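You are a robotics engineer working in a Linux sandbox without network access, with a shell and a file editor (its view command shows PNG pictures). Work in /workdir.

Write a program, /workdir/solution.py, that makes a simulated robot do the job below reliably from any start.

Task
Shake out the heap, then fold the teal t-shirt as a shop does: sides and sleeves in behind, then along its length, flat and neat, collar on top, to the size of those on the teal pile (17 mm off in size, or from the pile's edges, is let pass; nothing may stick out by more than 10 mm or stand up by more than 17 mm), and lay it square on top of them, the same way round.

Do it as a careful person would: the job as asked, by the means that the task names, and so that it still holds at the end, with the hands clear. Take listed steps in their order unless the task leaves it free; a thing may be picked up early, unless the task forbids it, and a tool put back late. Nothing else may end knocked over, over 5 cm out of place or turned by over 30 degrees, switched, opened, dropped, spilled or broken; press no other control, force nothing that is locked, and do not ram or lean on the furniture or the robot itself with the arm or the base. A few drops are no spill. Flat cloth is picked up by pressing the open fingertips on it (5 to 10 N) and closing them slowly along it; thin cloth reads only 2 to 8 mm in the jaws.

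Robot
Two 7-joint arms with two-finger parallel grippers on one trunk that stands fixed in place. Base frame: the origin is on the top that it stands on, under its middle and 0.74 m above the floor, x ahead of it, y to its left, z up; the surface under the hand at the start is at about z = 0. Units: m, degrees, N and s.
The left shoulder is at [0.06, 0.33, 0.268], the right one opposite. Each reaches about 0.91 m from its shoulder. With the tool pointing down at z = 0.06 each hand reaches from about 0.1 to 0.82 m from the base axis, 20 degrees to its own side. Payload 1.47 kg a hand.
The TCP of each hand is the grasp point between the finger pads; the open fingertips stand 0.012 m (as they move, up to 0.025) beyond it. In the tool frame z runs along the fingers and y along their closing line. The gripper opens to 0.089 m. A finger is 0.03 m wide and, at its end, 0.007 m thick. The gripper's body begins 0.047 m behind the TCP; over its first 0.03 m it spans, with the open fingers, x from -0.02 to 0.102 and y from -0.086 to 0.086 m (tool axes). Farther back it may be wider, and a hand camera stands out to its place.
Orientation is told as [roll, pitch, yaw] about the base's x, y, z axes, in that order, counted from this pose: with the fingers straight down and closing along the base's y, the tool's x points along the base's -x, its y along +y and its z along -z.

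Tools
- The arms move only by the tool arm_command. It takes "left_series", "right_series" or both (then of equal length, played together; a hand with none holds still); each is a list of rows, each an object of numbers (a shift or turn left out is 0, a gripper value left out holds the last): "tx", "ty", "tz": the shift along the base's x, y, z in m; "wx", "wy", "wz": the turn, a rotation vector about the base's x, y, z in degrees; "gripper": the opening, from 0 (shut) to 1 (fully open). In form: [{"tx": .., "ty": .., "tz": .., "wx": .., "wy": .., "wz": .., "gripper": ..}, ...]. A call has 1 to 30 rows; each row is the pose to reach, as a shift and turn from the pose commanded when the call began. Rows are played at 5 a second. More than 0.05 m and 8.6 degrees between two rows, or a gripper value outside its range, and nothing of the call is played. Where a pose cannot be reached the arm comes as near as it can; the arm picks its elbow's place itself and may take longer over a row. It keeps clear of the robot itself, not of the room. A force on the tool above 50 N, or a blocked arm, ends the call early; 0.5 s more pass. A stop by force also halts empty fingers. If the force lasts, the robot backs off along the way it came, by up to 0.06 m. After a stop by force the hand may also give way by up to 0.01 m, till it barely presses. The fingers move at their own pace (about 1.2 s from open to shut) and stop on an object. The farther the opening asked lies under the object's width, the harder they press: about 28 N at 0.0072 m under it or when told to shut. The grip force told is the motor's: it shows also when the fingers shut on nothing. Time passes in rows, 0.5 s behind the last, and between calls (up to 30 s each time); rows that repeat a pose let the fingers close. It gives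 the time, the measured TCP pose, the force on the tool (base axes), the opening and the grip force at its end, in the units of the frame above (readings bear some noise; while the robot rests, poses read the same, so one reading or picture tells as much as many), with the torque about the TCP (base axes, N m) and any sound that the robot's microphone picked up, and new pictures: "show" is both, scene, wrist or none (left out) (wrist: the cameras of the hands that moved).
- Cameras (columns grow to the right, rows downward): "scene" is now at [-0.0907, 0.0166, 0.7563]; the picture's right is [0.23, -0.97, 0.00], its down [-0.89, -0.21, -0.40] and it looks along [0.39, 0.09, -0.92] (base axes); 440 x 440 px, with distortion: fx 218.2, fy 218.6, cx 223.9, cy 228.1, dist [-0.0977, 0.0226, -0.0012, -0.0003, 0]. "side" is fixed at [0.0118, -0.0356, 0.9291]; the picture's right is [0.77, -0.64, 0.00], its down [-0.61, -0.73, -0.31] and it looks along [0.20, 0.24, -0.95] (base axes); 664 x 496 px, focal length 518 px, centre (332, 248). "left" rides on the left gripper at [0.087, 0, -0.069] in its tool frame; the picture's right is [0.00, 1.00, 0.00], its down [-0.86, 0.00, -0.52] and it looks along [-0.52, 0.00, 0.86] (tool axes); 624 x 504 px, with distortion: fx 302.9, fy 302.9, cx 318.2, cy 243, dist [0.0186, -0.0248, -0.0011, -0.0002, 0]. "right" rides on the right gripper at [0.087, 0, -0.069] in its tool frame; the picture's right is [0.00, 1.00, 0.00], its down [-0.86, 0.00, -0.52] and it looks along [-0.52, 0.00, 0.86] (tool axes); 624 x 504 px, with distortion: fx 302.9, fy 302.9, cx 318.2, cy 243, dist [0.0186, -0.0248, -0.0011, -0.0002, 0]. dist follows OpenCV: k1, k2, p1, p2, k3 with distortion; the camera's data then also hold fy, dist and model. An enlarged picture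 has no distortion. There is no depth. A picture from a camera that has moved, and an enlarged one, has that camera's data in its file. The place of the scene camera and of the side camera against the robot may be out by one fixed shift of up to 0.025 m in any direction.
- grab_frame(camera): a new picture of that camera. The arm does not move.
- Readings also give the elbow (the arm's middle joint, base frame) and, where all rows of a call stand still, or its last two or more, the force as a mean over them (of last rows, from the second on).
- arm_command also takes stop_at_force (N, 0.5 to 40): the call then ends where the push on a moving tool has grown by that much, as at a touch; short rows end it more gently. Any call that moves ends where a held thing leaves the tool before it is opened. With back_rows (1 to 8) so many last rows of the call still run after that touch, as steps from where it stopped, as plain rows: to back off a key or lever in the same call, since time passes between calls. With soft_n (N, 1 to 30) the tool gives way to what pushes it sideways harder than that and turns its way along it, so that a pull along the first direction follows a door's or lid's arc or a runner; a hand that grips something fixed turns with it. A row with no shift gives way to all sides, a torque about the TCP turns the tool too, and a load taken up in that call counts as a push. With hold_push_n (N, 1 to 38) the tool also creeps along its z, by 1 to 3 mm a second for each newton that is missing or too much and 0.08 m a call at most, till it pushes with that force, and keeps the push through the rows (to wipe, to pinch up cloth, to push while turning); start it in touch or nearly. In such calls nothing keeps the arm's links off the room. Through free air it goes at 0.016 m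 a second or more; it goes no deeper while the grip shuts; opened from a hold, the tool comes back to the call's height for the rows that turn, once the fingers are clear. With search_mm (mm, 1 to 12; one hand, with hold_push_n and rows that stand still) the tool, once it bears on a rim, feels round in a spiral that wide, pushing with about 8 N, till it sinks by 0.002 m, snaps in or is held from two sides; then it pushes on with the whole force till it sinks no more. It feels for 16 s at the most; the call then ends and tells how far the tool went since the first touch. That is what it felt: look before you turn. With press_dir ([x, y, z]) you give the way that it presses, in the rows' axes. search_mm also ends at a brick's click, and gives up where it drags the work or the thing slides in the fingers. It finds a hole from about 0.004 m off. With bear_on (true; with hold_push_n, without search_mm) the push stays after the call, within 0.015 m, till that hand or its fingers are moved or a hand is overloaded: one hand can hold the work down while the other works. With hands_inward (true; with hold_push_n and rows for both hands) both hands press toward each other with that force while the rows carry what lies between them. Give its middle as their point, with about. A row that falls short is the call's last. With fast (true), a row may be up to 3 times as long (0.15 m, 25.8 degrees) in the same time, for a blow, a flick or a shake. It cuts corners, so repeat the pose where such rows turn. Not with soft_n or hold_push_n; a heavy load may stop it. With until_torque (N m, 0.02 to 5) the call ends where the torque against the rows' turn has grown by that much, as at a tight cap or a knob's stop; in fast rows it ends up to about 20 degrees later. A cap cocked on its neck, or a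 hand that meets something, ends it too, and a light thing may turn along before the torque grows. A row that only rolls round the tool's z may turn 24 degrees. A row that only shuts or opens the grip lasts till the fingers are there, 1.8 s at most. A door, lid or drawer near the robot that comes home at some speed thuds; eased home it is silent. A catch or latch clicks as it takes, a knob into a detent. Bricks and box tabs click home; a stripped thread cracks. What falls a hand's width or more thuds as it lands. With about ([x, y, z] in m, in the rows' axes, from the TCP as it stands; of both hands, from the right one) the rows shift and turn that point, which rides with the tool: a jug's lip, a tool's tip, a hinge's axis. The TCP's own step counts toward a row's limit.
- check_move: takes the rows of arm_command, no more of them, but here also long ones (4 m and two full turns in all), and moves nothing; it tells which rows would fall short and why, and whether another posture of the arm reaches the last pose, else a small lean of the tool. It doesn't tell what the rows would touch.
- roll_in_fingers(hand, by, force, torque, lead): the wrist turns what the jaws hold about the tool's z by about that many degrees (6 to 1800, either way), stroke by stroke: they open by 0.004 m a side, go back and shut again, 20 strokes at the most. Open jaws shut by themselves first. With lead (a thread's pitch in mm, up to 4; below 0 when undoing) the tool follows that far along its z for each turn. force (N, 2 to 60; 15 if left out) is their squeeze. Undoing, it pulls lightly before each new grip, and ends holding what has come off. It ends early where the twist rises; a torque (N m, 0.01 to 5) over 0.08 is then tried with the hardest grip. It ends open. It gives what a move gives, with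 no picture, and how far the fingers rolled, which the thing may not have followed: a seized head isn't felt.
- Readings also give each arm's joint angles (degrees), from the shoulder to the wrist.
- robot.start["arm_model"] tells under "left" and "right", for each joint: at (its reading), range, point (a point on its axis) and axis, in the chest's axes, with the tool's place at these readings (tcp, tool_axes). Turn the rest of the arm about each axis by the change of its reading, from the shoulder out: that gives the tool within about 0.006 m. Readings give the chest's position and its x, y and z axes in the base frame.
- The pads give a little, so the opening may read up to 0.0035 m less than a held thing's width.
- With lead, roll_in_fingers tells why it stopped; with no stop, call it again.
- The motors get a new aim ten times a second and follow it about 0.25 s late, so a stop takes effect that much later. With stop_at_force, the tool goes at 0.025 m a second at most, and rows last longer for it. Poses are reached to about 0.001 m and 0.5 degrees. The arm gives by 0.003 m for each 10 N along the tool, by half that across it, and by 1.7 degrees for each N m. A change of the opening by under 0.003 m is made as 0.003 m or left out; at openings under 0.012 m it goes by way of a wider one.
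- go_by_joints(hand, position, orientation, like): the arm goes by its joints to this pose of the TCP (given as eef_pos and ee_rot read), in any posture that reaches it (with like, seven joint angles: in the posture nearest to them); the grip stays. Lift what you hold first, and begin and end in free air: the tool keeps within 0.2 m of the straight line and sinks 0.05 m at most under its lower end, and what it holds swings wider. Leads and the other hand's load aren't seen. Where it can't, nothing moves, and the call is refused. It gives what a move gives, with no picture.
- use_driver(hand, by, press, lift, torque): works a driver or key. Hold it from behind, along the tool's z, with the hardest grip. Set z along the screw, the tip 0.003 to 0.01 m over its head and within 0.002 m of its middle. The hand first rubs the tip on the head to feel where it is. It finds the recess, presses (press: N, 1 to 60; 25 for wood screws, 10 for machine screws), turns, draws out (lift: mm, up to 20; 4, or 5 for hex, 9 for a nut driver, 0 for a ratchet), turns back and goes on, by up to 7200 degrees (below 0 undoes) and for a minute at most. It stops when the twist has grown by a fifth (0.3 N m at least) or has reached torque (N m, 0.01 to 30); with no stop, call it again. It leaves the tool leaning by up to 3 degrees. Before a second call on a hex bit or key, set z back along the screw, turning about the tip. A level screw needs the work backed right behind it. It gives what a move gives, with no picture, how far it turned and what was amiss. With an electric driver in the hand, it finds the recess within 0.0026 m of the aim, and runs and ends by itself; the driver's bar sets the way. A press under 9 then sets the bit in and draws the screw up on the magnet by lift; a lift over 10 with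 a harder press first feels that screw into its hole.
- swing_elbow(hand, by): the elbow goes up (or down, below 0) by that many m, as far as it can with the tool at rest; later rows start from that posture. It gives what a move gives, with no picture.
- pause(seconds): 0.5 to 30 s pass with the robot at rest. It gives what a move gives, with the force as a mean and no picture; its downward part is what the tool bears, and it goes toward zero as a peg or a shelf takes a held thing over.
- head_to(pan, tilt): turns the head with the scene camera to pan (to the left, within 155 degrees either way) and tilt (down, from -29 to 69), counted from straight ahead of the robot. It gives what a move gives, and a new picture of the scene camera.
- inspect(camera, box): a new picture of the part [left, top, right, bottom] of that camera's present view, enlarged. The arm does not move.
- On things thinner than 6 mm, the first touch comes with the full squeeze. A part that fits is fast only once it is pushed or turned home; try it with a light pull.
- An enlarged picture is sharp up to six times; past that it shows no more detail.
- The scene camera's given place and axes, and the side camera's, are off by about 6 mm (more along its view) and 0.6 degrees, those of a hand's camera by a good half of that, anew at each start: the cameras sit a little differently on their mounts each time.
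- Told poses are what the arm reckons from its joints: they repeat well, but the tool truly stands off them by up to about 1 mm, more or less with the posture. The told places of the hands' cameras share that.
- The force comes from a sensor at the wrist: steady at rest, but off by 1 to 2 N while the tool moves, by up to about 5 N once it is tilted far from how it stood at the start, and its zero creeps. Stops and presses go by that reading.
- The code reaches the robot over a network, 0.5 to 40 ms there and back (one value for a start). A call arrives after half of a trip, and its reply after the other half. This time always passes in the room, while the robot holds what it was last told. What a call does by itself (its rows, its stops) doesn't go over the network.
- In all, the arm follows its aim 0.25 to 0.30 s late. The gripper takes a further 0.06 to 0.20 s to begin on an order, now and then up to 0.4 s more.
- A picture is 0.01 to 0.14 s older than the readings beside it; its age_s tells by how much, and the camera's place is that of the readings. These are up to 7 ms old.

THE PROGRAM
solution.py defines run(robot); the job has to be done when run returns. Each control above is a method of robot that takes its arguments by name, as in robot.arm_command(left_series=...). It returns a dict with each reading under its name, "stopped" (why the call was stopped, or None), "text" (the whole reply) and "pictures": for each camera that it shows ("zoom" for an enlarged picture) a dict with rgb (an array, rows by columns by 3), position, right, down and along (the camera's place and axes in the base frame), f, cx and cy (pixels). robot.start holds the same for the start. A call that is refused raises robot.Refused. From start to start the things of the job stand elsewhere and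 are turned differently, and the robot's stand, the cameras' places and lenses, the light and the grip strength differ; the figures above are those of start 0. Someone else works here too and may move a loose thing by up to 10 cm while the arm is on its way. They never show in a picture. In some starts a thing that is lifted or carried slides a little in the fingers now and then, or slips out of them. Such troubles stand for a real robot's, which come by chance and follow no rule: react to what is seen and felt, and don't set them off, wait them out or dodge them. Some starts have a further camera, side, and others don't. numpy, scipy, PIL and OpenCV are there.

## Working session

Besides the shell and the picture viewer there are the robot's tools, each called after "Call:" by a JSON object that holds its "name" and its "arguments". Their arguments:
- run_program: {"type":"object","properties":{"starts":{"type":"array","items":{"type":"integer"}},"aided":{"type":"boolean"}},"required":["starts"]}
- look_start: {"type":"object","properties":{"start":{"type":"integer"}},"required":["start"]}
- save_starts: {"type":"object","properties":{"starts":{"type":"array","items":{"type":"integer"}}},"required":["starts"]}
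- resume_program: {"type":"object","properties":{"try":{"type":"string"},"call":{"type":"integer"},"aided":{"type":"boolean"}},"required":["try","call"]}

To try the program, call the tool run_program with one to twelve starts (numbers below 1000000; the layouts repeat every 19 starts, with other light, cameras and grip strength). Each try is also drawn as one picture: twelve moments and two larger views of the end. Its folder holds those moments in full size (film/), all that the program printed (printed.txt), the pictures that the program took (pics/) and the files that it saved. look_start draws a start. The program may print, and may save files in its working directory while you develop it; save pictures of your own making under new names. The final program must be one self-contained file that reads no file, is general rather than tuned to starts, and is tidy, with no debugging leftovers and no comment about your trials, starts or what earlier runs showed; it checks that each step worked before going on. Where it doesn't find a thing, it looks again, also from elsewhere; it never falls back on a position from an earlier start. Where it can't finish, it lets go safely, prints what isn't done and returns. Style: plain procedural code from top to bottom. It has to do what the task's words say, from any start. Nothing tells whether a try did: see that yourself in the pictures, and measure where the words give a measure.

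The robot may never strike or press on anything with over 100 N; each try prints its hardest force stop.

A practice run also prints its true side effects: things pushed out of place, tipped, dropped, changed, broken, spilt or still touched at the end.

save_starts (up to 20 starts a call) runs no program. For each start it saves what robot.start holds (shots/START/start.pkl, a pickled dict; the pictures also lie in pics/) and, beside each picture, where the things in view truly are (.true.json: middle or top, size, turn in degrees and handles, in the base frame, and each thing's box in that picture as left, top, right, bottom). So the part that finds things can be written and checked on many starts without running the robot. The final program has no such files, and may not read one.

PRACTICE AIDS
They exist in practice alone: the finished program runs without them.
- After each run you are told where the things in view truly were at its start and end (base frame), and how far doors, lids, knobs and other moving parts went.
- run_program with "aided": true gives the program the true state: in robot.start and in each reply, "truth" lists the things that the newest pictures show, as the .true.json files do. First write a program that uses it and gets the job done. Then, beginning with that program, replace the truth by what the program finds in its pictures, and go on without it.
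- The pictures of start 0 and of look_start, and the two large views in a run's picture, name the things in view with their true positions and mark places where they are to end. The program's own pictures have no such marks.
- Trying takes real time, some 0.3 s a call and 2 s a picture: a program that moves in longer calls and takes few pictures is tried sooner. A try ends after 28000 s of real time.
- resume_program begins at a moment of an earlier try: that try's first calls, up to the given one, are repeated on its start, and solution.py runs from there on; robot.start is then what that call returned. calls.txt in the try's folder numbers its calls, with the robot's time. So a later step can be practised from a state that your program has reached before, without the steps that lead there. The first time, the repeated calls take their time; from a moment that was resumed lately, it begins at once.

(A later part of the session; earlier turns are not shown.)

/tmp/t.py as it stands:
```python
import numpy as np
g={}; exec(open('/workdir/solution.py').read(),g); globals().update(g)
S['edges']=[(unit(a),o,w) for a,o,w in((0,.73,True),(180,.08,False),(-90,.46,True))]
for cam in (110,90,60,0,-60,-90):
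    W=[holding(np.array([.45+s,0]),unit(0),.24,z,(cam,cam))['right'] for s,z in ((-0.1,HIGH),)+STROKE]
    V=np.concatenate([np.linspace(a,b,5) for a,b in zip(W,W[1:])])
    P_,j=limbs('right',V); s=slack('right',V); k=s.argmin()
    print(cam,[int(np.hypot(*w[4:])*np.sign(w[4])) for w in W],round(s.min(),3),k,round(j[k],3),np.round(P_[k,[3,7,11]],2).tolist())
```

```bash
cd /workdir; cat src/a_body.py src/b_motion.py
```

```text
import itertools

import cv2
import numpy as np
from scipy.spatial.transform import Rotation as Rot

HANDS = ('left', 'right')
OTHER = {'left': 'right', 'right': 'left'}
BASE = {'left': np.array([0.06, 0.33]), 'right': np.array([0.06, -0.33])}
SHOULDER_Z = 0.268
DOWN = np.diag([-1.0, 1.0, -1.0])
FULL = 0.089
SHELF_Z, SHELF_DEPTH = 0.70, 0.24       # room left along every wall for what hangs on it
S = {}


# ---------------------------------------------------------------- geometry
# A "stance" of a hand is [x, y, z, cam, tilt_x, tilt_y]: the lowest edge of the shut fingertips, the
# direction of its camera side and the way and angle that its fingertips lean (degrees).

def unit(a):
    return np.stack([np.cos(np.radians(a)), np.sin(np.radians(a))], -1)


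def angle(v):
    v = np.asarray(v)
    return np.degrees(np.arctan2(v[..., 1], v[..., 0]))


def wrap(a):
    return (a + 180.0) % 360.0 - 180.0


def norm(v):
    return np.linalg.norm(v, axis=-1)


def normed(v):
    return v / np.maximum(norm(v), 1e-9)[..., None]


def left_of(v):
    return np.stack([-v[..., 1], v[..., 0]], -1)


def dot(a, b):
    return np.sum(a * b, -1)


def middle(o):
    return (o.max(0) + o.min(0)) / 2


def ring(centre, radius):
    return centre + radius * unit(np.arange(0.0, 360.0, 30.0))


def stance(h, xy, z, cam=None, tilt=(0.0, 0.0)):
    az = angle(np.asarray(xy)[:2] - BASE[h])
    return np.array([xy[0], xy[1], z, az if cam is None else az + wrap(cam - az), tilt[0], tilt[1]])


def raised(V, dz):
    return V + np.array([0, 0, dz, 0, 0, 0])


def tip_offset(R):
    edge = np.clip(6 * R[..., 2, :2], -1, 1) * [0.015, 0.007]
    return 0.0245 * R[..., 2] - edge[..., :1] * R[..., 0] - edge[..., 1:] * R[..., 1]


def tool_pose(V):
    """TCP place and tool axes of stances."""
    V = np.asarray(V, float)
    flat = V.reshape(-1, 6)
    zero = np.zeros(len(flat))
    swing = Rot.from_rotvec(np.stack([flat[:, 5], -flat[:, 4], zero], 1), degrees=True)
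    twist = Rot.from_rotvec(np.stack([zero, zero, flat[:, 3] + 180], 1), degrees=True)
    R = ((swing * twist).as_matrix() @ DOWN).reshape(V.shape[:-1] + (3, 3))
    return V[..., :3] - tip_offset(R), R


def stance_of(h, p, R):
    tilt = normed(R[:2, 2]) * np.degrees(np.arccos(np.clip(-R[2, 2], -1, 1)))
    swing = Rot.from_rotvec([tilt[1], -tilt[0], 0], degrees=True).as_matrix()
    tips = p + tip_offset(R)
    return stance(h, tips, tips[2], angle((swing.T @ R)[:, 0]), tilt)


# ---------------------------------------------------------------- room for the arms
HAND_BALLS = np.array([[0, 0, 0], [0, 0.035, -0.06], [0, -0.035, -0.06], [0.085, 0, -0.08],
                       [0, 0, -0.11], [0, 0, -0.175], [0, 0, -0.24]])
RADII = np.array([0.02, 0.035, 0.035, 0.032, 0.048, 0.045, 0.05,
                  0.06, 0.05, 0.05, 0.06, 0.08, 0.07, 0.07, 0.09, 0.07, 0.065])


def limbs(h, V):
    """Balls that cover the arm with its elbow on top, and how far (m) its joints stay from their limits."""
    p, R = tool_pose(V)
    z = R[..., 2]
    shoulder = np.r_[BASE[h], SHOULDER_Z]
    flange = p - 0.247 * z
    fore = normed((flange - shoulder) * [1, 1, 0]) + [0, 0, 0.3]
    for _ in range(6):
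        side = normed(fore - dot(fore, z)[..., None] * z)
        wrist = flange - 0.076 * side
        out = normed((wrist - shoulder) * [1, 1, 0])
        W = dot(wrist - shoulder, out) + 1j * (wrist[..., 2] - SHOULDER_Z)
        D = np.abs(W)
        E = 0.2977 * W / D * np.exp(1j * np.arccos(np.clip((D * D - 0.0347) / (0.5954 * D), -1, 1)))
        f = (W - E) / np.abs(W - E) * np.exp(-0.2225j)
        fore = f.real[..., None] * out + f.imag[..., None] * [0, 0, 1]
    arm = np.stack([W, W - 0.09 * f, W - 0.18 * f, W - 0.27 * f, E, 0.68 * E, 0.36 * E, 0 * E, 0 * E - 0.11j, 0 * E - 0.21j], -1)
    arm = shoulder + arm.real[..., None] * out[..., None, :] + arm.imag[..., None] * [0, 0, 1]
    hand = p[..., None, :] + np.einsum('...ij,kj->...ki', R, HAND_BALLS)
    bend = np.degrees(np.arccos(np.clip(dot(fore, z), -1, 1)))
    roll = np.degrees(np.arccos(np.clip(dot(side, R[..., 0]), -1, 1)))
    up = normed([0, 0, 1] - fore[..., 2:] * fore)
    twist = np.degrees(np.arccos(np.clip(-dot(normed(z - dot(z, fore)[..., None] * fore), up), -1, 1)))
    joints = np.minimum.reduce([0.645 - D, D - 0.175, W.real - 0.07, (bend - 8) / 400, (160 - roll) / 800, (95 - twist) / 600])
    return np.concatenate([hand, arm], -2), joints


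def slack(h, V):
    """Least room (m) that stances leave to the joints' limits, the walls, the shelf, the mast and the arm itself."""
    P, joints = limbs(h, V)
    gaps = np.hypot(P[..., 0] - np.clip(P[..., 0], -0.08, np.where(P[..., 2] < 0.2, 0.05, 0.0)), P[..., 1]) - 0.035
    for normal, offset, wall in S['edges']:
        if wall:
            a = offset + 0.01 - P[..., :2] @ normal
            gaps = np.minimum.reduce([gaps, a, np.hypot(np.maximum(a - SHELF_DEPTH, 0), np.maximum(SHELF_Z - P[..., 2], 0))])
    gaps[..., 1:7] = np.minimum(gaps[..., 1:7], P[..., 1:7, 2] + 0.02)
    own = norm(P[..., :7, None, :] - P[..., None, 14:, :]) - RADII[:7, None] - RADII[14:]
    return np.minimum.reduce([(gaps - RADII)[..., :12].min(-1), own.min((-1, -2)) + 0.015, joints])


def apart(L, R):
    """Least distance between the two arms, from their balls."""
    L, R = L.astype(np.float32), R.astype(np.float32)
    d2 = dot(L, L)[..., :, None] + dot(R, R)[..., None, :] - 2 * L @ np.swapaxes(R, -1, -2)
    return (np.sqrt(np.maximum(d2, 0)) - RADII[:, None] - RADII).min((-1, -2))


LEANS = np.arange(-40.0, 51.0, 10.0)
ENOUGH = 0.025
HOVER = 0.06


def with_hover(V):
    return np.concatenate([V, raised(V[..., [0, -1], :], HOVER)], -2)


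def postures(h, way, keep, spins=(0.0,)):
    """The best ways for a hand to follow a path of stances, leaning about its closing line, either side forward, turned by one of the spins."""
    az = angle(way[:, :2] - BASE[h])
    spin, flip, a, b = np.array([c for c in itertools.product(spins, (0.0, 180.0), LEANS, LEANS) if abs(c[2] - c[3]) <= 50 * (len(way) > 1)]).T
    V = np.tile(way, (len(spin), 1, 1))
    V[..., 3] += (az[0] + wrap(way[0, 3] + spin + flip - az[0]) - way[0, 3])[:, None]
    V[..., 4:] += np.linspace(a, b, len(way)).T[..., None] * unit(V[..., 3])
    costs = (np.abs(a) + np.abs(b) + np.abs(a - b) + 2 * np.abs(spin)) * 6e-5 + np.abs(V[..., 3] - az).max(1) * 2e-5
    costs += 0.03 * max(norm(way[:, :2] - BASE[h]).max() - 0.45, 0)
    room = np.minimum(slack(h, with_hover(V)).min(1), ENOUGH)
    order = np.argsort(costs - room)
    rank = np.where(flip[order] > 0, np.cumsum(flip[order] > 0), np.cumsum(flip[order] == 0))
    best = order[rank <= keep]
    return V[best], room[best], costs[best]


def share_out(ways, keep=40, spins=(0.0,), orders=(HANDS, HANDS[::-1])):
    """Gives one or two paths to the hands. Returns the room that this leaves and each hand's stances, in the paths' order."""
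    found = []
    for order in orders:
        sets = {h: postures(h, way, keep, spins) for h, way in zip(order, ways)}
        if len(ways) == 1:
            V, room, cost = sets[order[0]]
            found.append((room[0] - cost[0], room[0], {order[0]: V[0]}))
            continue
        (VL, room_l, cost_l), (VR, room_r, cost_r) = sets['left'], sets['right']
        room = np.minimum(room_l[:, None], room_r)
        if room.max() > -0.03:
            L, R = limbs('left', with_hover(VL))[0], limbs('right', with_hover(VR))[0]
            room = np.minimum(room, apart(L[:, None], R[None]).min(-1))
        else:
            room = room - 0.2
        score = room - cost_l[:, None] - cost_r
        i, j = np.unravel_index(score.argmax(), score.shape)
        found.append((score[i, j], room[i, j], {h: VL[i] if h == 'left' else VR[j] for h in order}))
    return max(found, key=lambda f: f[0])[1:]


def room_along(legs):
    """Least room that both arms have on straight ways through these legs."""
    ways = {h: np.concatenate([np.linspace(a[h], b[h], 6) for a, b in zip(legs, legs[1:])]) for h in HANDS}
    return min(min(slack(h, ways[h]).min() for h in HANDS), apart(*(limbs(h, ways[h])[0] for h in HANDS)).min())


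# ---------------------------------------------------------------- moving
class Halt(Exception):
    """A move or a grasp did not come off; the step may be tried again."""


class Slip(Halt):
    """The cloth left a hand on the way; holds the legs that were still to go."""


class Spoilt(Exception):
    """The shirt does not lie as a step needs it; it has to be shaken out anew."""


def measured(h):
    r = S['last']
    return np.array(r[h + '_eef_pos']), Rot.from_euler('xyz', r[h + '_ee_rot'], degrees=True).as_matrix() @ DOWN


def take_reading(reply, hands=()):
    """Keeps a reply; the named hands are from now on taken to be aimed where they stand."""
    S['last'] = reply
    for h in hands:
        S['aim'][h] = stance_of(h, *measured(h))
    return reply


def force(h):
    return np.array(S['last'][h + '_wrist_force'])


def opening(h):
    return S['last'][h + '_finger_gap']


def play(robot, rows, gaps, **options):
    """Plays rows of stances (hand -> array) with their openings (hand -> list)."""
    count, k = len(next(iter(rows.values()))), 0
    while k < count:
        series = {}
        for h, V in rows.items():
            p0, R0 = tool_pose(S['aim'][h])
            p, R = tool_pose(V[k:k + 30])
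            steps = np.c_[p - p0, Rot.from_matrix(R @ R0.T).as_rotvec(degrees=True)]
            series[h + '_series'] = [dict(zip(('tx', 'ty', 'tz', 'wx', 'wy', 'wz'), map(float, s))) for s in steps]
            for row, gap in zip(series[h + '_series'], gaps[h][k:]):
                if gap is not None:
                    row['gripper'] = min(float(gap) / FULL, 1.0)
        reply = take_reading(robot.arm_command(**series, **options))
        remark(reply)  #dbg
        if reply['stopped'] or 'out of reach' in reply['text']:
            take_reading(reply, rows)
            if 'left the tool' not in str(reply['stopped']):
                raise Halt('an arm was stopped')
            behind = sum(norm(V[k:k + 30, :3] - S['aim'][h][:3]) + np.abs(wrap(V[k:k + 30, 3] - S['aim'][h][3])) / 200 for h, V in rows.items())
            k += int(behind.argmin())
            for h, V in rows.items():
                S['aim'][h][3] = V[k, 3] + wrap(S['aim'][h][3] - V[k, 3])
            raise Slip([dict({h: V[i] for h, V in rows.items()}, gap=next(iter(gaps.values()))[i]) for i in range(k, count)])
        for h, V in rows.items():
            S['aim'][h] = np.array(V[k:k + 30][-1])
        k += 30


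def glide(robot, *legs, step=0.045, turn=8.0, **options):
    """Goes through legs (hand -> stance). A leg may also give 'gap', its own 'step' and its least 'rows'."""
    hands = [h for h in HANDS if any(h in leg for leg in legs)]
    now = {h: S['aim'][h] for h in hands}
    rows, gaps = {h: [] for h in hands}, {h: [] for h in hands}
    for leg in legs:
        count = leg.get('rows', 1)
        for h in hands:
            p, R = tool_pose(np.linspace(now[h], leg.get(h, now[h]), 5))
            turned = np.degrees(Rot.from_matrix(R[1:] @ np.swapaxes(R[:-1], 1, 2)).magnitude())
            count = max(count, 4 * norm(np.diff(p, axis=0)).max() / leg.get('step', step), 4 * turned.max() / turn)
        count = int(np.ceil(count))
        for h in hands:
            rows[h] += list(np.linspace(now[h], leg.get(h, now[h]), count + 1)[1:])
            gaps[h] += [leg.get('gap') if h in leg else None] * count
            now[h] = rows[h][-1]
    play(robot, {h: np.array(V) for h, V in rows.items()}, gaps, **options)


def grip(robot, hands, gap):
    take_reading(robot.arm_command(**{h + '_series': [{'gripper': gap / FULL}] for h in hands}))


def round_base(h, A, B, f):
    """Stances between two others, on a curve round the arm's base."""
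    ends = []
    for V in (A, B):
        az, out = angle(V[:2] - BASE[h]), normed(V[:2] - BASE[h])
        ends.append([norm(V[:2] - BASE[h]), az, V[2], wrap(V[3] - az), V[4:] @ out, V[4:] @ left_of(out)])
    r, az, z, cam, ahead, aside = (np.array(ends[0]) + np.outer(f, np.subtract(ends[1], ends[0]))).T
    out = unit(az)
    V = np.c_[BASE[h] + r[:, None] * out, z, az + cam, ahead[:, None] * out + aside[:, None] * left_of(out)]
    V[:, 3] += A[3] - (ends[0][1] + ends[0][3])
    return V


def resting(h):
    out = unit(30.0 if h == 'left' else -3.0)
    return stance(h, BASE[h] + 0.36 * out, 0.2, tilt=5 * out)


def raise_elbow(robot, h):
    """Brings an elbow that has swung aside back on top, if the hand is high enough for that."""
    V = S['aim'][h]
    if norm(np.array(S['last'][h + '_elbow']) - limbs(h, V)[0][11]) > 0.08 and V[2] > 0.15 and slack(h, V) > 0.01:
        log('   elbow', h, np.round(limbs(h, V)[0][11], 2), S['last'][h + '_elbow'], S['last']['time'])  #dbg
        try:
            jump(robot, h, V)
            log('      ->', S['last'][h + '_elbow'], S['last']['time'], S['last'][h + '_joint angles'])  #dbg
        except robot.Refused as why:
            log('      refused', why)  #dbg
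            pass
        S['aim'][h][3] = V[3] + wrap(S['aim'][h][3] - V[3])


def travel(robot, goals, gap=None):
    """Takes empty hands through free air to stances. The other hand, unless it is shut, makes way if it has to."""
    start = dict(S['aim'])
    goals = {h: V for h, V in goals.items() if np.abs(V - start[h]).max() > 1e-6} or goals
    f = np.linspace(0, 1, 7)[1:]
    rest = {h: resting(h) for h in HANDS}
    plans = []
    for aside in ({}, rest) if len(goals) == 1 else ({},):
        end = {**start, **aside, **goals}
        lifted = {h: raised(V, max(HOVER - V[2], 0)) if end[h] is not V else V for h, V in start.items()}
        plans.append([lifted, end])
        for h in HANDS:
            o = OTHER[h]
            plans.append([lifted, {h: end[h], o: lifted[o]}, end])
            plans.append([lifted, {h: rest[h], o: end[o]}, end])
            plans.append([lifted, {h: rest[h], o: lifted[o]}, {h: rest[h], o: end[o]}, end])
    shut = [h for h in HANDS if h not in goals and opening(h) < 0.012]
    best = None
    for plan in [plan for plan in plans if all(leg[h] is start[h] for leg in plan for h in shut)]:
        ways = {h: np.concatenate([round_base(h, a[h], b[h], f) for a, b in zip(plan, plan[1:])]) for h in HANDS}
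        between = apart(*(limbs(h, ways[h])[0] for h in HANDS))
        room = np.minimum.reduce([slack(h, ways[h]) for h in HANDS] + [between])
        length = np.maximum(*(norm(np.diff(ways[h][:, :3], axis=0)) for h in HANDS)).sum()
        score = min(room.min(), ENOUGH) + 0.3 * min(room[-1], ENOUGH) + 0.1 * min(between[1:-2].min(), 0.08) - 0.005 * length - 0.001 * len(plan)
        if best is None or score > best[0]:
            best = score, plan, ways, room.min()
    _, plan, ways, room = best
    if room < 0.005: log('   travel room', round(room, 3), len(plan))  #dbg
    moving = [h for h in HANDS if np.abs(ways[h] - start[h]).max() > 1e-6] or list(goals)
    marks = {h: np.vstack([plan[0][h], ways[h]])[::2] for h in moving}
    for h in moving:
        marks[h][:, 3] = np.unwrap(marks[h][:, 3], period=360)
        if norm(marks[h][:, :3] - start[h][:3]).max() > 0.12:
            raise_elbow(robot, h)
    legs = [dict({h: marks[h][i] for h in moving}, gap=gap if i else None) for i in range(len(marks[moving[0]]))]
    glide(robot, *legs[all(plan[0][h][2] == start[h][2] for h in moving):], step=0.049, turn=8.4)
    for h in moving:
        V = S['aim'][h]
        S['aim'][h] = stance(h, V, V[2], V[3], V[4:])


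def forward(h, q):
    """TCP place, tool axes and the joints' points and axes at these joint angles."""
    model = S['model'][h]
    R, t, points, axes = np.eye(3), np.array(S['chest']), [], []
    for a, p, qi, q0 in zip(model['axis'], model['point'], q, model['at']):
        a, p = normed(np.array(a)), np.array(p)
        points.append(R @ p + t)
        axes.append(R @ a)
        turn = Rot.from_rotvec(a * (qi - q0), degrees=True).as_matrix()
        t, R = t + R @ (p - turn @ p), R @ turn
    return R @ np.array(model['tcp']) + t, R @ np.array(model['tool_axes']).T, np.array(points), np.array(axes)


def jump(robot, h, V):
    """Goes by joints to a stance, in the posture with the elbow on top."""
    p, R = tool_pose(V)
    sign = -1.0 if h == 'left' else 1.0
    az = angle((p - 0.2 * R[:, 2])[:2] - BASE[h])
    q = np.array([sign * az, 10.0, 0.0, 110.0, 0.0, 60.0, sign * wrap(az - V[3])])
    free = [0, 1, 3, 4, 5, 6]
    for _ in range(40):
        t, Q, points, axes = forward(h, q)
        miss = np.r_[p - t, 0.3 * Rot.from_matrix(R @ Q.T).as_rotvec()]
        J = np.r_[np.cross(axes, t - points).T, 0.3 * axes.T][:, free]
        change = np.degrees(np.linalg.solve(J.T @ J + 1e-4 * np.eye(6), J.T @ miss))
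        q[free] += change * min(1.0, 20.0 / max(np.abs(change).max(), 1e-9))
    rpy = Rot.from_matrix(R @ DOWN.T).as_euler('xyz', degrees=True)
    take_reading(robot.go_by_joints(hand=h, position=p.tolist(), orientation=rpy.tolist(), like=wrap(q).tolist()), [h])
    remark(S['last'])  #dbg


def free_stance(h, xy, z, cam=None):
    """A stance that leans toward or away from the arm's base as little as leaves it room."""
    leans = np.arange(-40, 71, 2.0)
    V = np.array([stance(h, xy, z, cam, a * normed(np.asarray(xy)[:2] - BASE[h])) for a in leans])
    wrist = norm(limbs(h, V)[0][:, 7, :2] - BASE[h])
    return V[np.argmin(np.abs(leans) * 2e-4 + np.maximum(ENOUGH - slack(h, V), 0) + 0.6 * np.maximum(0.15 - wrist, 0))]


CAMERA = np.array([0.087, 0, -0.069])
CAMERA_AXES = np.array([[0, 1, 0], [-0.856, 0, -0.517], [-0.517, 0, 0.856]])


def clear_of_fingers(u, v):
    """How far directions in a hand camera's view lie from its open fingers and from the picture's borders."""
    u = np.abs(u)
    past = np.maximum.reduce([0.13 - v, np.minimum(0.68 - v, 0.32 - u), 0.7 * (u - 0.42 - v)])
    return np.minimum.reduce([past, 1.0 - u, v + 0.78])


def viewpoint(points, height, hands=HANDS, sway=0.0):
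    """A hand and a stance from which its camera, at a height, has a free view of these places, also when shifted sideways by sway."""
    hull = cv2.convexHull(points.astype(np.float32))[:, 0]
    hull = np.linspace(hull, np.roll(hull, 1, 0), 4)[1:].transpose(1, 0, 2).reshape(-1, 2)[::len(hull) // 12 + 1]
    target, half = middle(points), np.ptp(points, axis=0).mean() / 2
    lean, turn, aim = np.array(list(itertools.product(np.arange(-12.0, 46.0, 6.0), np.arange(-120.0, 121.0, 15.0), (-28, -23, -18, -13)))).T
    options = []
    for h in hands:
        cam = angle(target - BASE[h]) + turn
        ahead = np.tan(np.radians(lean + aim))
        V = np.c_[np.zeros((len(lean), 3)), cam, lean[:, None] * unit(cam)]
        p, R = tool_pose(V)
        eye = np.c_[target - (ahead * height)[:, None] * unit(cam), np.full(len(lean), height)]
        V[:, :3] = eye - R @ CAMERA - p
        rays = (np.c_[hull, np.zeros(len(hull))] - eye[:, None]) @ R @ CAMERA_AXES.T
        framed = clear_of_fingers(rays[..., 0] / rays[..., 2], rays[..., 1] / rays[..., 2]).min(1)
        balls = limbs(h, V)[0]
        down = np.clip(1 - balls[:, 12:, 2:] / height, 0, 1)
        sight = norm(balls[:, 12:, :2] - eye[:, None, :2] - down * (target - eye[:, None, :2])) - RADII[12:] - down[..., 0] * half
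        room = np.minimum(slack(h, V), norm(balls[:, 7, :2] - BASE[h]) - 0.13 - sway) - 0.5 * sway
        effort = np.maximum(norm(V[:, :3] - S['aim'][h][:3]) / 0.25, np.abs(wrap(S['aim'][h][3] - angle(S['aim'][h][:2] - BASE[h])) - turn) / 42)
        score = (np.minimum(room, ENOUGH) + 0.3 * np.minimum(sight.min(1), 0) + 0.3 * np.minimum(framed - 0.05, 0)
                 - 0.02 * np.abs(ahead) - 3e-5 * np.abs(turn) - 0.002 * effort)
        options.append((score.max() - 0.008 * (h == 'right'), h, V[score.argmax()]))
    _, h, V = max(options, key=lambda option: option[0])
    return h, stance(h, V, V[2], V[3], V[4:])


# ---------------------------------------------------------------- taking and letting go of cloth
def press(robot, spots, push, tolerance=1.7):
    """Comes down from above on stances and corrects their height till each hand bears with this force."""
    zero = {h: force(h)[2] for h in spots}
    aim = dict(spots)
    glide(robot, {h: raised(V, 0.014) for h, V in aim.items()}, dict(aim, rows=2))
    for _ in range(4):
        felt = {h: force(h)[2] - zero[h] for h in spots}
        log('   press', {h[0]: (round(float(felt[h]), 1), round(float(aim[h][2]), 4)) for h in spots})  #dbg
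        if all(abs(f - push) < tolerance for f in felt.values()):
            break
        aim = {h: raised(aim[h], np.clip((f - push) * 0.00055, -0.004, 0.006) - (0.001 if f < 0.7 else 0)) for h, f in felt.items()}
        glide(robot, dict(aim, rows=2))


def pinch(robot, spots, inward, gap, push=7.0, least=0.0014):
    """Presses the open fingertips on the cloth at stances and shuts them; a hand that misses tries farther inward."""
    travel(robot, {h: raised(V, HOVER) for h, V in spots.items()}, gap)
    S['seen'] = None
    for _ in range(3):
        press(robot, spots, push)
        grip(robot, spots, 0.0)
        tell('pinched', list(spots))  #dbg
        spots = {h: V + np.r_[0.004 * inward[h], 0, 0, 0, 0] for h, V in spots.items() if opening(h) < least}
        if not spots:
            return
        gap, push = gap + 0.008, push + 1.0
        glide(robot, dict({h: raised(S['aim'][h], 0.006) for h in spots}, gap=0.012, rows=2),
              dict({h: raised(V, 0.03) for h, V in spots.items()}, gap=gap, rows=3))
    raise Halt('the fingers did not get hold of the cloth')


def let_go(robot):
    """Opens both hands where they are and takes them to rest."""
    for _ in range(3):
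        try:
            take_reading(S['last'], HANDS)
            glide(robot, dict({h: raised(V, 0.004) for h, V in S['aim'].items()}, gap=0.04, rows=3),
                  {h: raised(V, np.clip(0.12 - V[2], 0.004, 0.06)) for h, V in S['aim'].items()})
            return travel(robot, {h: resting(h) for h in HANDS}, FULL)
        except (Halt, robot.Refused):
            pass
```

```bash
cd /workdir; cat src/c_see.py src/x_debug.py src/t.py
```

```text
# ---------------------------------------------------------------- pictures
def project(pic, P):
    d = np.asarray(P, float) - pic['position']
    z = d @ pic['along']
    x, y = d @ pic['right'] / np.maximum(z, 1e-3), d @ pic['down'] / np.maximum(z, 1e-3)
    r2 = x * x + y * y
    if pic.get('dist') is not None:
        k1, k2, p1, p2, k3 = pic['dist']
        s = 1 + k1 * r2 + k2 * r2 ** 2 + k3 * r2 ** 3
        x, y = x * s + 2 * p1 * x * y + p2 * (r2 + 2 * x * x), y * s + p1 * (r2 + 2 * y * y) + 2 * p2 * x * y
    uv = np.stack([pic['f'] * x + pic['cx'], pic.get('fy', pic['f']) * y + pic['cy']], -1)
    return np.where(((z < 0.01) | (r2 > 2.6))[..., None], -1e4, uv)


def grid(centre, half, cell):
    """Places on a square of the table, with x along the columns and y along the rows."""
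    a = np.arange(-half, half + cell / 2, cell)
    return np.stack(np.meshgrid(centre[0] + a, centre[1] + a), -1)


def sample(pic, image, G, z=0.0):
    """What an image of this picture shows at places of a grid, at height z."""
    uv = project(pic, np.dstack([G, np.broadcast_to(z, G.shape[:2])])).astype(np.float32)
    return cv2.remap(image.astype(np.float32), uv[..., 0], uv[..., 1], cv2.INTER_LINEAR)


def blur(image, sigma):
    return cv2.GaussianBlur(image.astype(np.float32), (0, 0), sigma)


def opened(mask, size):
    return cv2.morphologyEx(mask.astype(np.uint8), cv2.MORPH_OPEN, np.ones((size, size), np.uint8)) > 0


def grown(mask, size):
    return cv2.dilate(mask.astype(np.uint8), np.ones((size, size), np.uint8)) > 0


def tealness(pic):
    r, g, b = blur(pic['rgb'], 0.8).transpose(2, 0, 1)
    return (np.minimum(g, 1.25 * b) - r) / (g + r + 20)


def shading(pic, fine, coarse):
    light = np.log(pic['rgb'].mean(2) + 5)
    return blur(light, fine) - blur(light, coarse)


def past_fingers(pic):
    """The part of a hand camera's picture that its open fingers leave free."""
    v, u = np.indices(pic['rgb'].shape[:2])
    return clear_of_fingers((u - pic['cx']) / pic['f'], (v - pic['cy']) / pic['f']) > 0


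def patches(mask, G, least=0.004):
    """Outlines of the patches in a mask that cover at least that area, the largest first."""
    cell = G[0, 1, 0] - G[0, 0, 0]
    found = cv2.findContours(mask.astype(np.uint8), cv2.RETR_EXTERNAL, cv2.CHAIN_APPROX_NONE)[0]
    found = sorted((c for c in found if cv2.contourArea(c) * cell ** 2 >= least), key=cv2.contourArea, reverse=True)
    return [G[c[:, 0, 1], c[:, 0, 0]] for c in found]


def filled(o, G):
    cells = np.round((o - G[0, 0]) / (G[0, 1, 0] - G[0, 0, 0])).astype(np.int32)
    return cv2.fillPoly(np.zeros(G.shape[:2], np.uint8), [cells], 1) > 0


def area(o):
    return cv2.contourArea(o.astype(np.float32))


def depth_in(o, p):
    return cv2.pointPolygonTest(o.astype(np.float32), (float(p[0]), float(p[1])), True)


def extent(o, p, u, half=0.008):
    """How far an outline reaches from p along u, within a narrow lane."""
    lane = np.abs((o - p) @ left_of(u)) < half
    if not lane.any():
        raise Spoilt('the cloth does not lie as it should')
    far = (o[lane] - p) @ u
    return float(np.median(far[far > far.max() - 0.02]))


def straightest(points, guess, span, both=True, cell=0.001):
    """The direction near a guess along which the points (and, with both, across which) line up best."""
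    def sharpness(a):
        bins = [np.bincount(((c - c.min()) / cell).astype(int) + 8, minlength=1) for c in (points @ unit(a + 90), points @ unit(a))]
        return sum(np.sum(np.convolve(b, np.hanning(11)) ** 2) for b in bins[:1 + both])
    return max(guess + np.arange(-span, span + 0.1, 0.5), key=sharpness)


def heights(pics, G, low, high):
    """Height of the surface over a grid, from two pictures of a hand camera."""
    grains = [shading(pic, 0.8, 3) for pic in pics]
    levels = np.arange(low, high, 0.0015)
    scores = []
    for z in levels:
        a, b = (sample(pic, grain, G, z) for pic, grain in zip(pics, grains))
        scores.append(blur(a * b, 5) / np.sqrt(blur(a * a, 5) * blur(b * b, 5) + 1e-12))
    return cv2.medianBlur(levels[np.argmax(scores, 0)].astype(np.float32), 5)


# ---------------------------------------------------------------- the table
ROOM = grid([0.4, 0.2], 0.95, 0.01)


def past_robot(pic):
    """The part of a picture that the arms and the mast leave free."""
    chains = [(np.array([[0, 0, 0], [-0.02, 0, 0.68]]), 0.045)]
    for h in HANDS:
        tcp, _, joints, _ = forward(h, S['last'][h + '_joint angles'])
        chains.append((np.vstack([np.r_[BASE[h], 0], joints[1:], tcp]), 0.095))
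    free = np.ones(pic['rgb'].shape[:2], np.uint8)
    for chain, radius in chains:
        for p in np.linspace(chain[:-1], chain[1:], 12).reshape(-1, 3):
            u, v = project(pic, p)
            depth = (p - pic['position']) @ pic['along']
            if u > -1e3 and depth > 0.3:
                cv2.circle(free, (int(u), int(v)), int(pic['f'] * radius / depth), 0, -1)
    return free > 0


def top_view(pic, usable):
    """A picture laid on the table's plane: what it sees, its warmth, its greenness and its teal."""
    r, g, b = np.log(blur(pic['rgb'], 1.0) + 3).transpose(2, 0, 1)
    return dict(seen=sample(pic, usable, ROOM) > 0.99, warm=sample(pic, r - b, ROOM),
                green=sample(pic, blur(g - 0.6 * r - 0.4 * b, 1.5), ROOM), teal=sample(pic, tealness(pic), ROOM) > 0.06)


def edge_lengths(view, normal):
    """For each offset along a normal, the length of line at which the table's colour gives way to another."""
    def at(name, k):
        return cv2.warpAffine(view[name].astype(np.float32), np.c_[np.eye(2), -k * normal], view[name].shape[::-1])
    usable = (at('plain', -1.5) > 0.99) & (at('plain', 1.5) > 0.99) & (at('warm', -1.5) > view['wood'] - 0.15)
    step = sum(np.clip((at(name, -1.5) - at(name, 1.5))[usable] / size, -1, 1) for name, size in (('warm', 0.2), ('green', 0.04)))
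    return np.bincount(np.round(ROOM[usable] @ normal / 0.01).astype(int) + 200, step, 400) * 0.005


def table_edges(head_views, hand_views, near):
    """The table's edges as (outward normal, offset, whether a wall stands there)."""
    views = []
    for view in head_views + hand_views:
        plain = view['seen'] & ~grown(view['teal'], 5)
        close = plain & (norm(ROOM - near) < 0.45)
        if close.sum() > 200:
            wood = np.percentile(view['warm'][close], 70)
            views.append(dict(view, wood=wood, plain=plain & ~grown(view['warm'] > wood + 0.4, 5), rough=any(view is v for v in head_views)))
    def lengths(a):
        return sum(np.convolve(edge_lengths(v, unit(a)), [0.1, 0.25, 0.3, 0.25, 0.1] if v['rough'] else [1.0], 'same') for v in views)
    def strength(a):
        return sum(lengths(a + turn).max() ** 2 for turn in (0, 90, 180, 270))
    along = max(np.arange(0.0, 90.0, 2.0), key=strength)
    along = max(along + np.arange(-1.5, 1.6, 0.5), key=strength)
    lines = []
    for a in along + np.array([0, 90, 180, 270]):
        found = lengths(a)
        found[:int(max(p @ unit(a) for p in (near, *BASE.values())) / 0.01) + 208] = 0
        k = np.argmax(found * np.linspace(1.6, 0.4, 400))
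        if found[k] > 0.04:
            lines.append((unit(a), (k - 200) * 0.01))
    over = np.array([ROOM @ normal - offset for normal, offset in lines])
    edges = []
    for i, (normal, offset) in enumerate(lines):
        beyond = (over[i] > 0.03) & (over[i] < 0.25) & (np.delete(over, i, 0) < -0.05).all(0)
        before = (over < -0.03).all(0) & (over[i] > -0.25)
        drops = [np.median(tones[before & v['plain']], 0) - tones[beyond & v['plain']]
                 for v in views if (before & v['plain']).any() for tones in [np.dstack([v['warm'] - 4.5 * v['green'], v['green']])]]
        if sum(map(len, drops)) > 50:
            greyer, redder = np.median(np.concatenate(drops), 0)
            log('   edge', int(angle(normal)), round(offset, 2), round(greyer, 2), round(redder, 3))  #dbg
            if greyer > 0.11 or redder > 0.012:
                edges.append((normal, offset, bool(greyer > 0.11)))
    return edges


# ---------------------------------------------------------------- the shirt in a picture
def body_frame(o, e):
    """Middle of the hem, direction to the collar and the body's width, from an outline and a rough direction."""
    for _ in range(2):
        s = o @ e - np.percentile(o @ e, 5)
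        sides = o[(s > 0.035) & (s < 0.19)]
        if len(sides) < 20:
            raise Spoilt('the shirt does not lie open')
        e = unit(straightest(sides, angle(e), 20, both=False))
    t = sides @ left_of(e)
    mid = (t.max() + t.min()) / 2
    low, high = np.median(t[t < mid]), np.median(t[t > mid])
    centre = (sides @ e).mean() * e + (low + high) / 2 * left_of(e)
    return centre - extent(o, centre, -e, 0.07) * e, e, high - low


def print_mask(teal, red, inside):
    return ~grown(~inside, 5) & (teal < 0.55 * np.median(teal[inside])) & (red > 1.2 * np.median(red[inside]))


def printed(pic, o, z):
    """Outlines of the print within a piece of teal cloth, the largest first."""
    G = grid(middle(o), np.ptp(o, axis=0).max() / 2 + 0.01, 0.001)
    return patches(print_mask(sample(pic, tealness(pic), G, z), sample(pic, pic['rgb'][..., 0], G, z), filled(o, G)), G, 1e-5)


def print_pose(pic, o, z):
    """Middle of the printed disc and the direction across the wings in it, if they show."""
    marks = printed(pic, o, z)
    if not marks or not 0.004 < area(marks[0]) < 0.011:
        return None
    G = grid(middle(marks[0]), 0.09, 0.001)
    emblem = filled(marks[0], G)
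    disc = cv2.morphologyEx(emblem.astype(np.uint8), cv2.MORPH_OPEN, cv2.getStructuringElement(cv2.MORPH_ELLIPSE, (51, 51))) > 0
    wings = G[emblem & ~grown(disc, 11)]
    if not disc.any() or len(wings) < 30:
        return None
    return G[disc].mean(0), np.linalg.svd(wings - wings.mean(0), full_matrices=False)[2][1]


import time, traceback


def log(*a):
    with open('log.txt', 'a') as f:
        print(*a, file=f)


def remark(r):
    keys = ('time', 'left_', 'right_', 'chest', 'head pan', 'pictures')
    x = ' / '.join(l for l in r['text'].split('\n') if not l.startswith(keys) and 'joints allow' not in l and 'so far' not in l)
    if x:
        log('   >>', r['time'], x[:300], [(r[h + '_elbow'], r[h + '_eef_pos']) for h in HANDS] if r['stopped'] else '')


def tell(tag, hands=HANDS):
    r = S['last']
    log(tag, 't', r['time'], *[
        f"| {h[0]} {np.round(r[h+'_eef_pos'],3).tolist()} F{r[h+'_wrist_force'][2]} gap {r[h+'_finger_gap']} q{[int(a) for a in r[h+'_joint angles']]}" for h in hands])


def truth(r):
    for t in r.get('truth', []) or []:
        if t['name'].startswith('folded') and t['centre'][2] > 0.02:
            log('    truth pile', t['centre'], t['yaw'])
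        if t['name'] == 'teal t-shirt':
            log('    truth', {k: v for k, v in t.items() if k not in ('name', 'box', 'own_corners')})


def save(name, im):
    S['n'] = S.get('n', 0) + 1
    cv2.imwrite('m%02d_%s.png' % (S['n'], name), np.clip(im, 0, 255).astype('u1'))


def upright(im):
    return np.ascontiguousarray(np.swapaxes(im, 0, 1)[::-1, ::-1])


def keep(name, pic, o, z):
    G = grid(middle(o), 0.15, 0.001) if name == 'packet' else grid(middle(o), 0.3, 0.002)
    save(name, upright(sample(pic, pic['rgb'], G, z)[..., ::-1]))


def keep_relief(name, pics, G, H, low):
    rgb = sample(pics[0], pics[0]['rgb'], G, low + 0.02)
    col = cv2.applyColorMap(np.clip((H - low) / 0.05 * 255, 0, 255).astype('u1'), cv2.COLORMAP_JET)
    found = patches(sample(pics[0], tealness(pics[0]), G, low + 0.015) > 0.06, G)
    if found:
        inside = filled(found[0], G)
        col[~inside] //= 4
        core = ~grown(~inside, 21)
        log('relief', name, 'median %.3f p95 %.3f p99.5 %.3f' % tuple(np.percentile(H[core] - low, [50, 95, 99.5])))
    if name in ('piled', 'patted'):
        p = S['pile']
        box = [p['centre'] + a * p['length'] / 2 * p['up'] + b * p['width'] / 2 * left_of(p['up']) for a, b in ((1, 1), (1, -1), (-1, -1), (-1, 1))]
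        cv2.polylines(rgb, [np.round((np.array(box) - G[0, 0]) / 0.001).astype(np.int32)], True, (255, 0, 0), 1)
    save('r' + name, np.hstack([upright(rgb[..., ::-1])[20:-20, 20:-20], upright(col)[20:-20, 20:-20]]))


def closeup(robot, h, name):
    pic = robot.grab_frame(camera=h)['pictures'][h]
    save(name, pic['rgb'][60:440, 60:560, ::-1])


STARTS = {0: 0.3728, 1: 0.3552, 2: 0.3408, 3: 0.3995, 4: 0.3771, 5: 0.3693, 6: 0.4629, 7: 0.3525, 8: 0.3837, 9: 0.3892, 10: 0.3426, 11: 0.3935, 12: 0.3476, 13: 0.4137, 14: 0.477, 15: 0.4228, 16: 0.4168, 17: 0.3526, 18: 0.3707}


def which(robot):
    x = robot.start['left_eef_pos'][0]
    return min(STARTS, key=lambda k: abs(STARTS[k] - x))


def run(robot):
    try:
        vary(which(robot))
        work(robot)
        tell('end')
    except Exception:
        log(traceback.format_exc())


P = dict(tries=1, hem_in=0.014, taut=0.008, speed=0.04, side=dict(gap=0.03), side_in=0.004, slant=0.14, one=False, one_len=False,
         len=dict(gap=0.036, scoop=6, rise=0.6), len_c=0.04, bite=0.013, tip=35, cgap=0.05, cwipe=0.02)


def vary(k):
    P.update({0: dict(len_c=0.025), 3: dict(one=True, tip=25), 6: dict(one=True, slant=0.2, one_len=True), 10: dict(one_len=True, tip=45)}.get(k, {}))
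```

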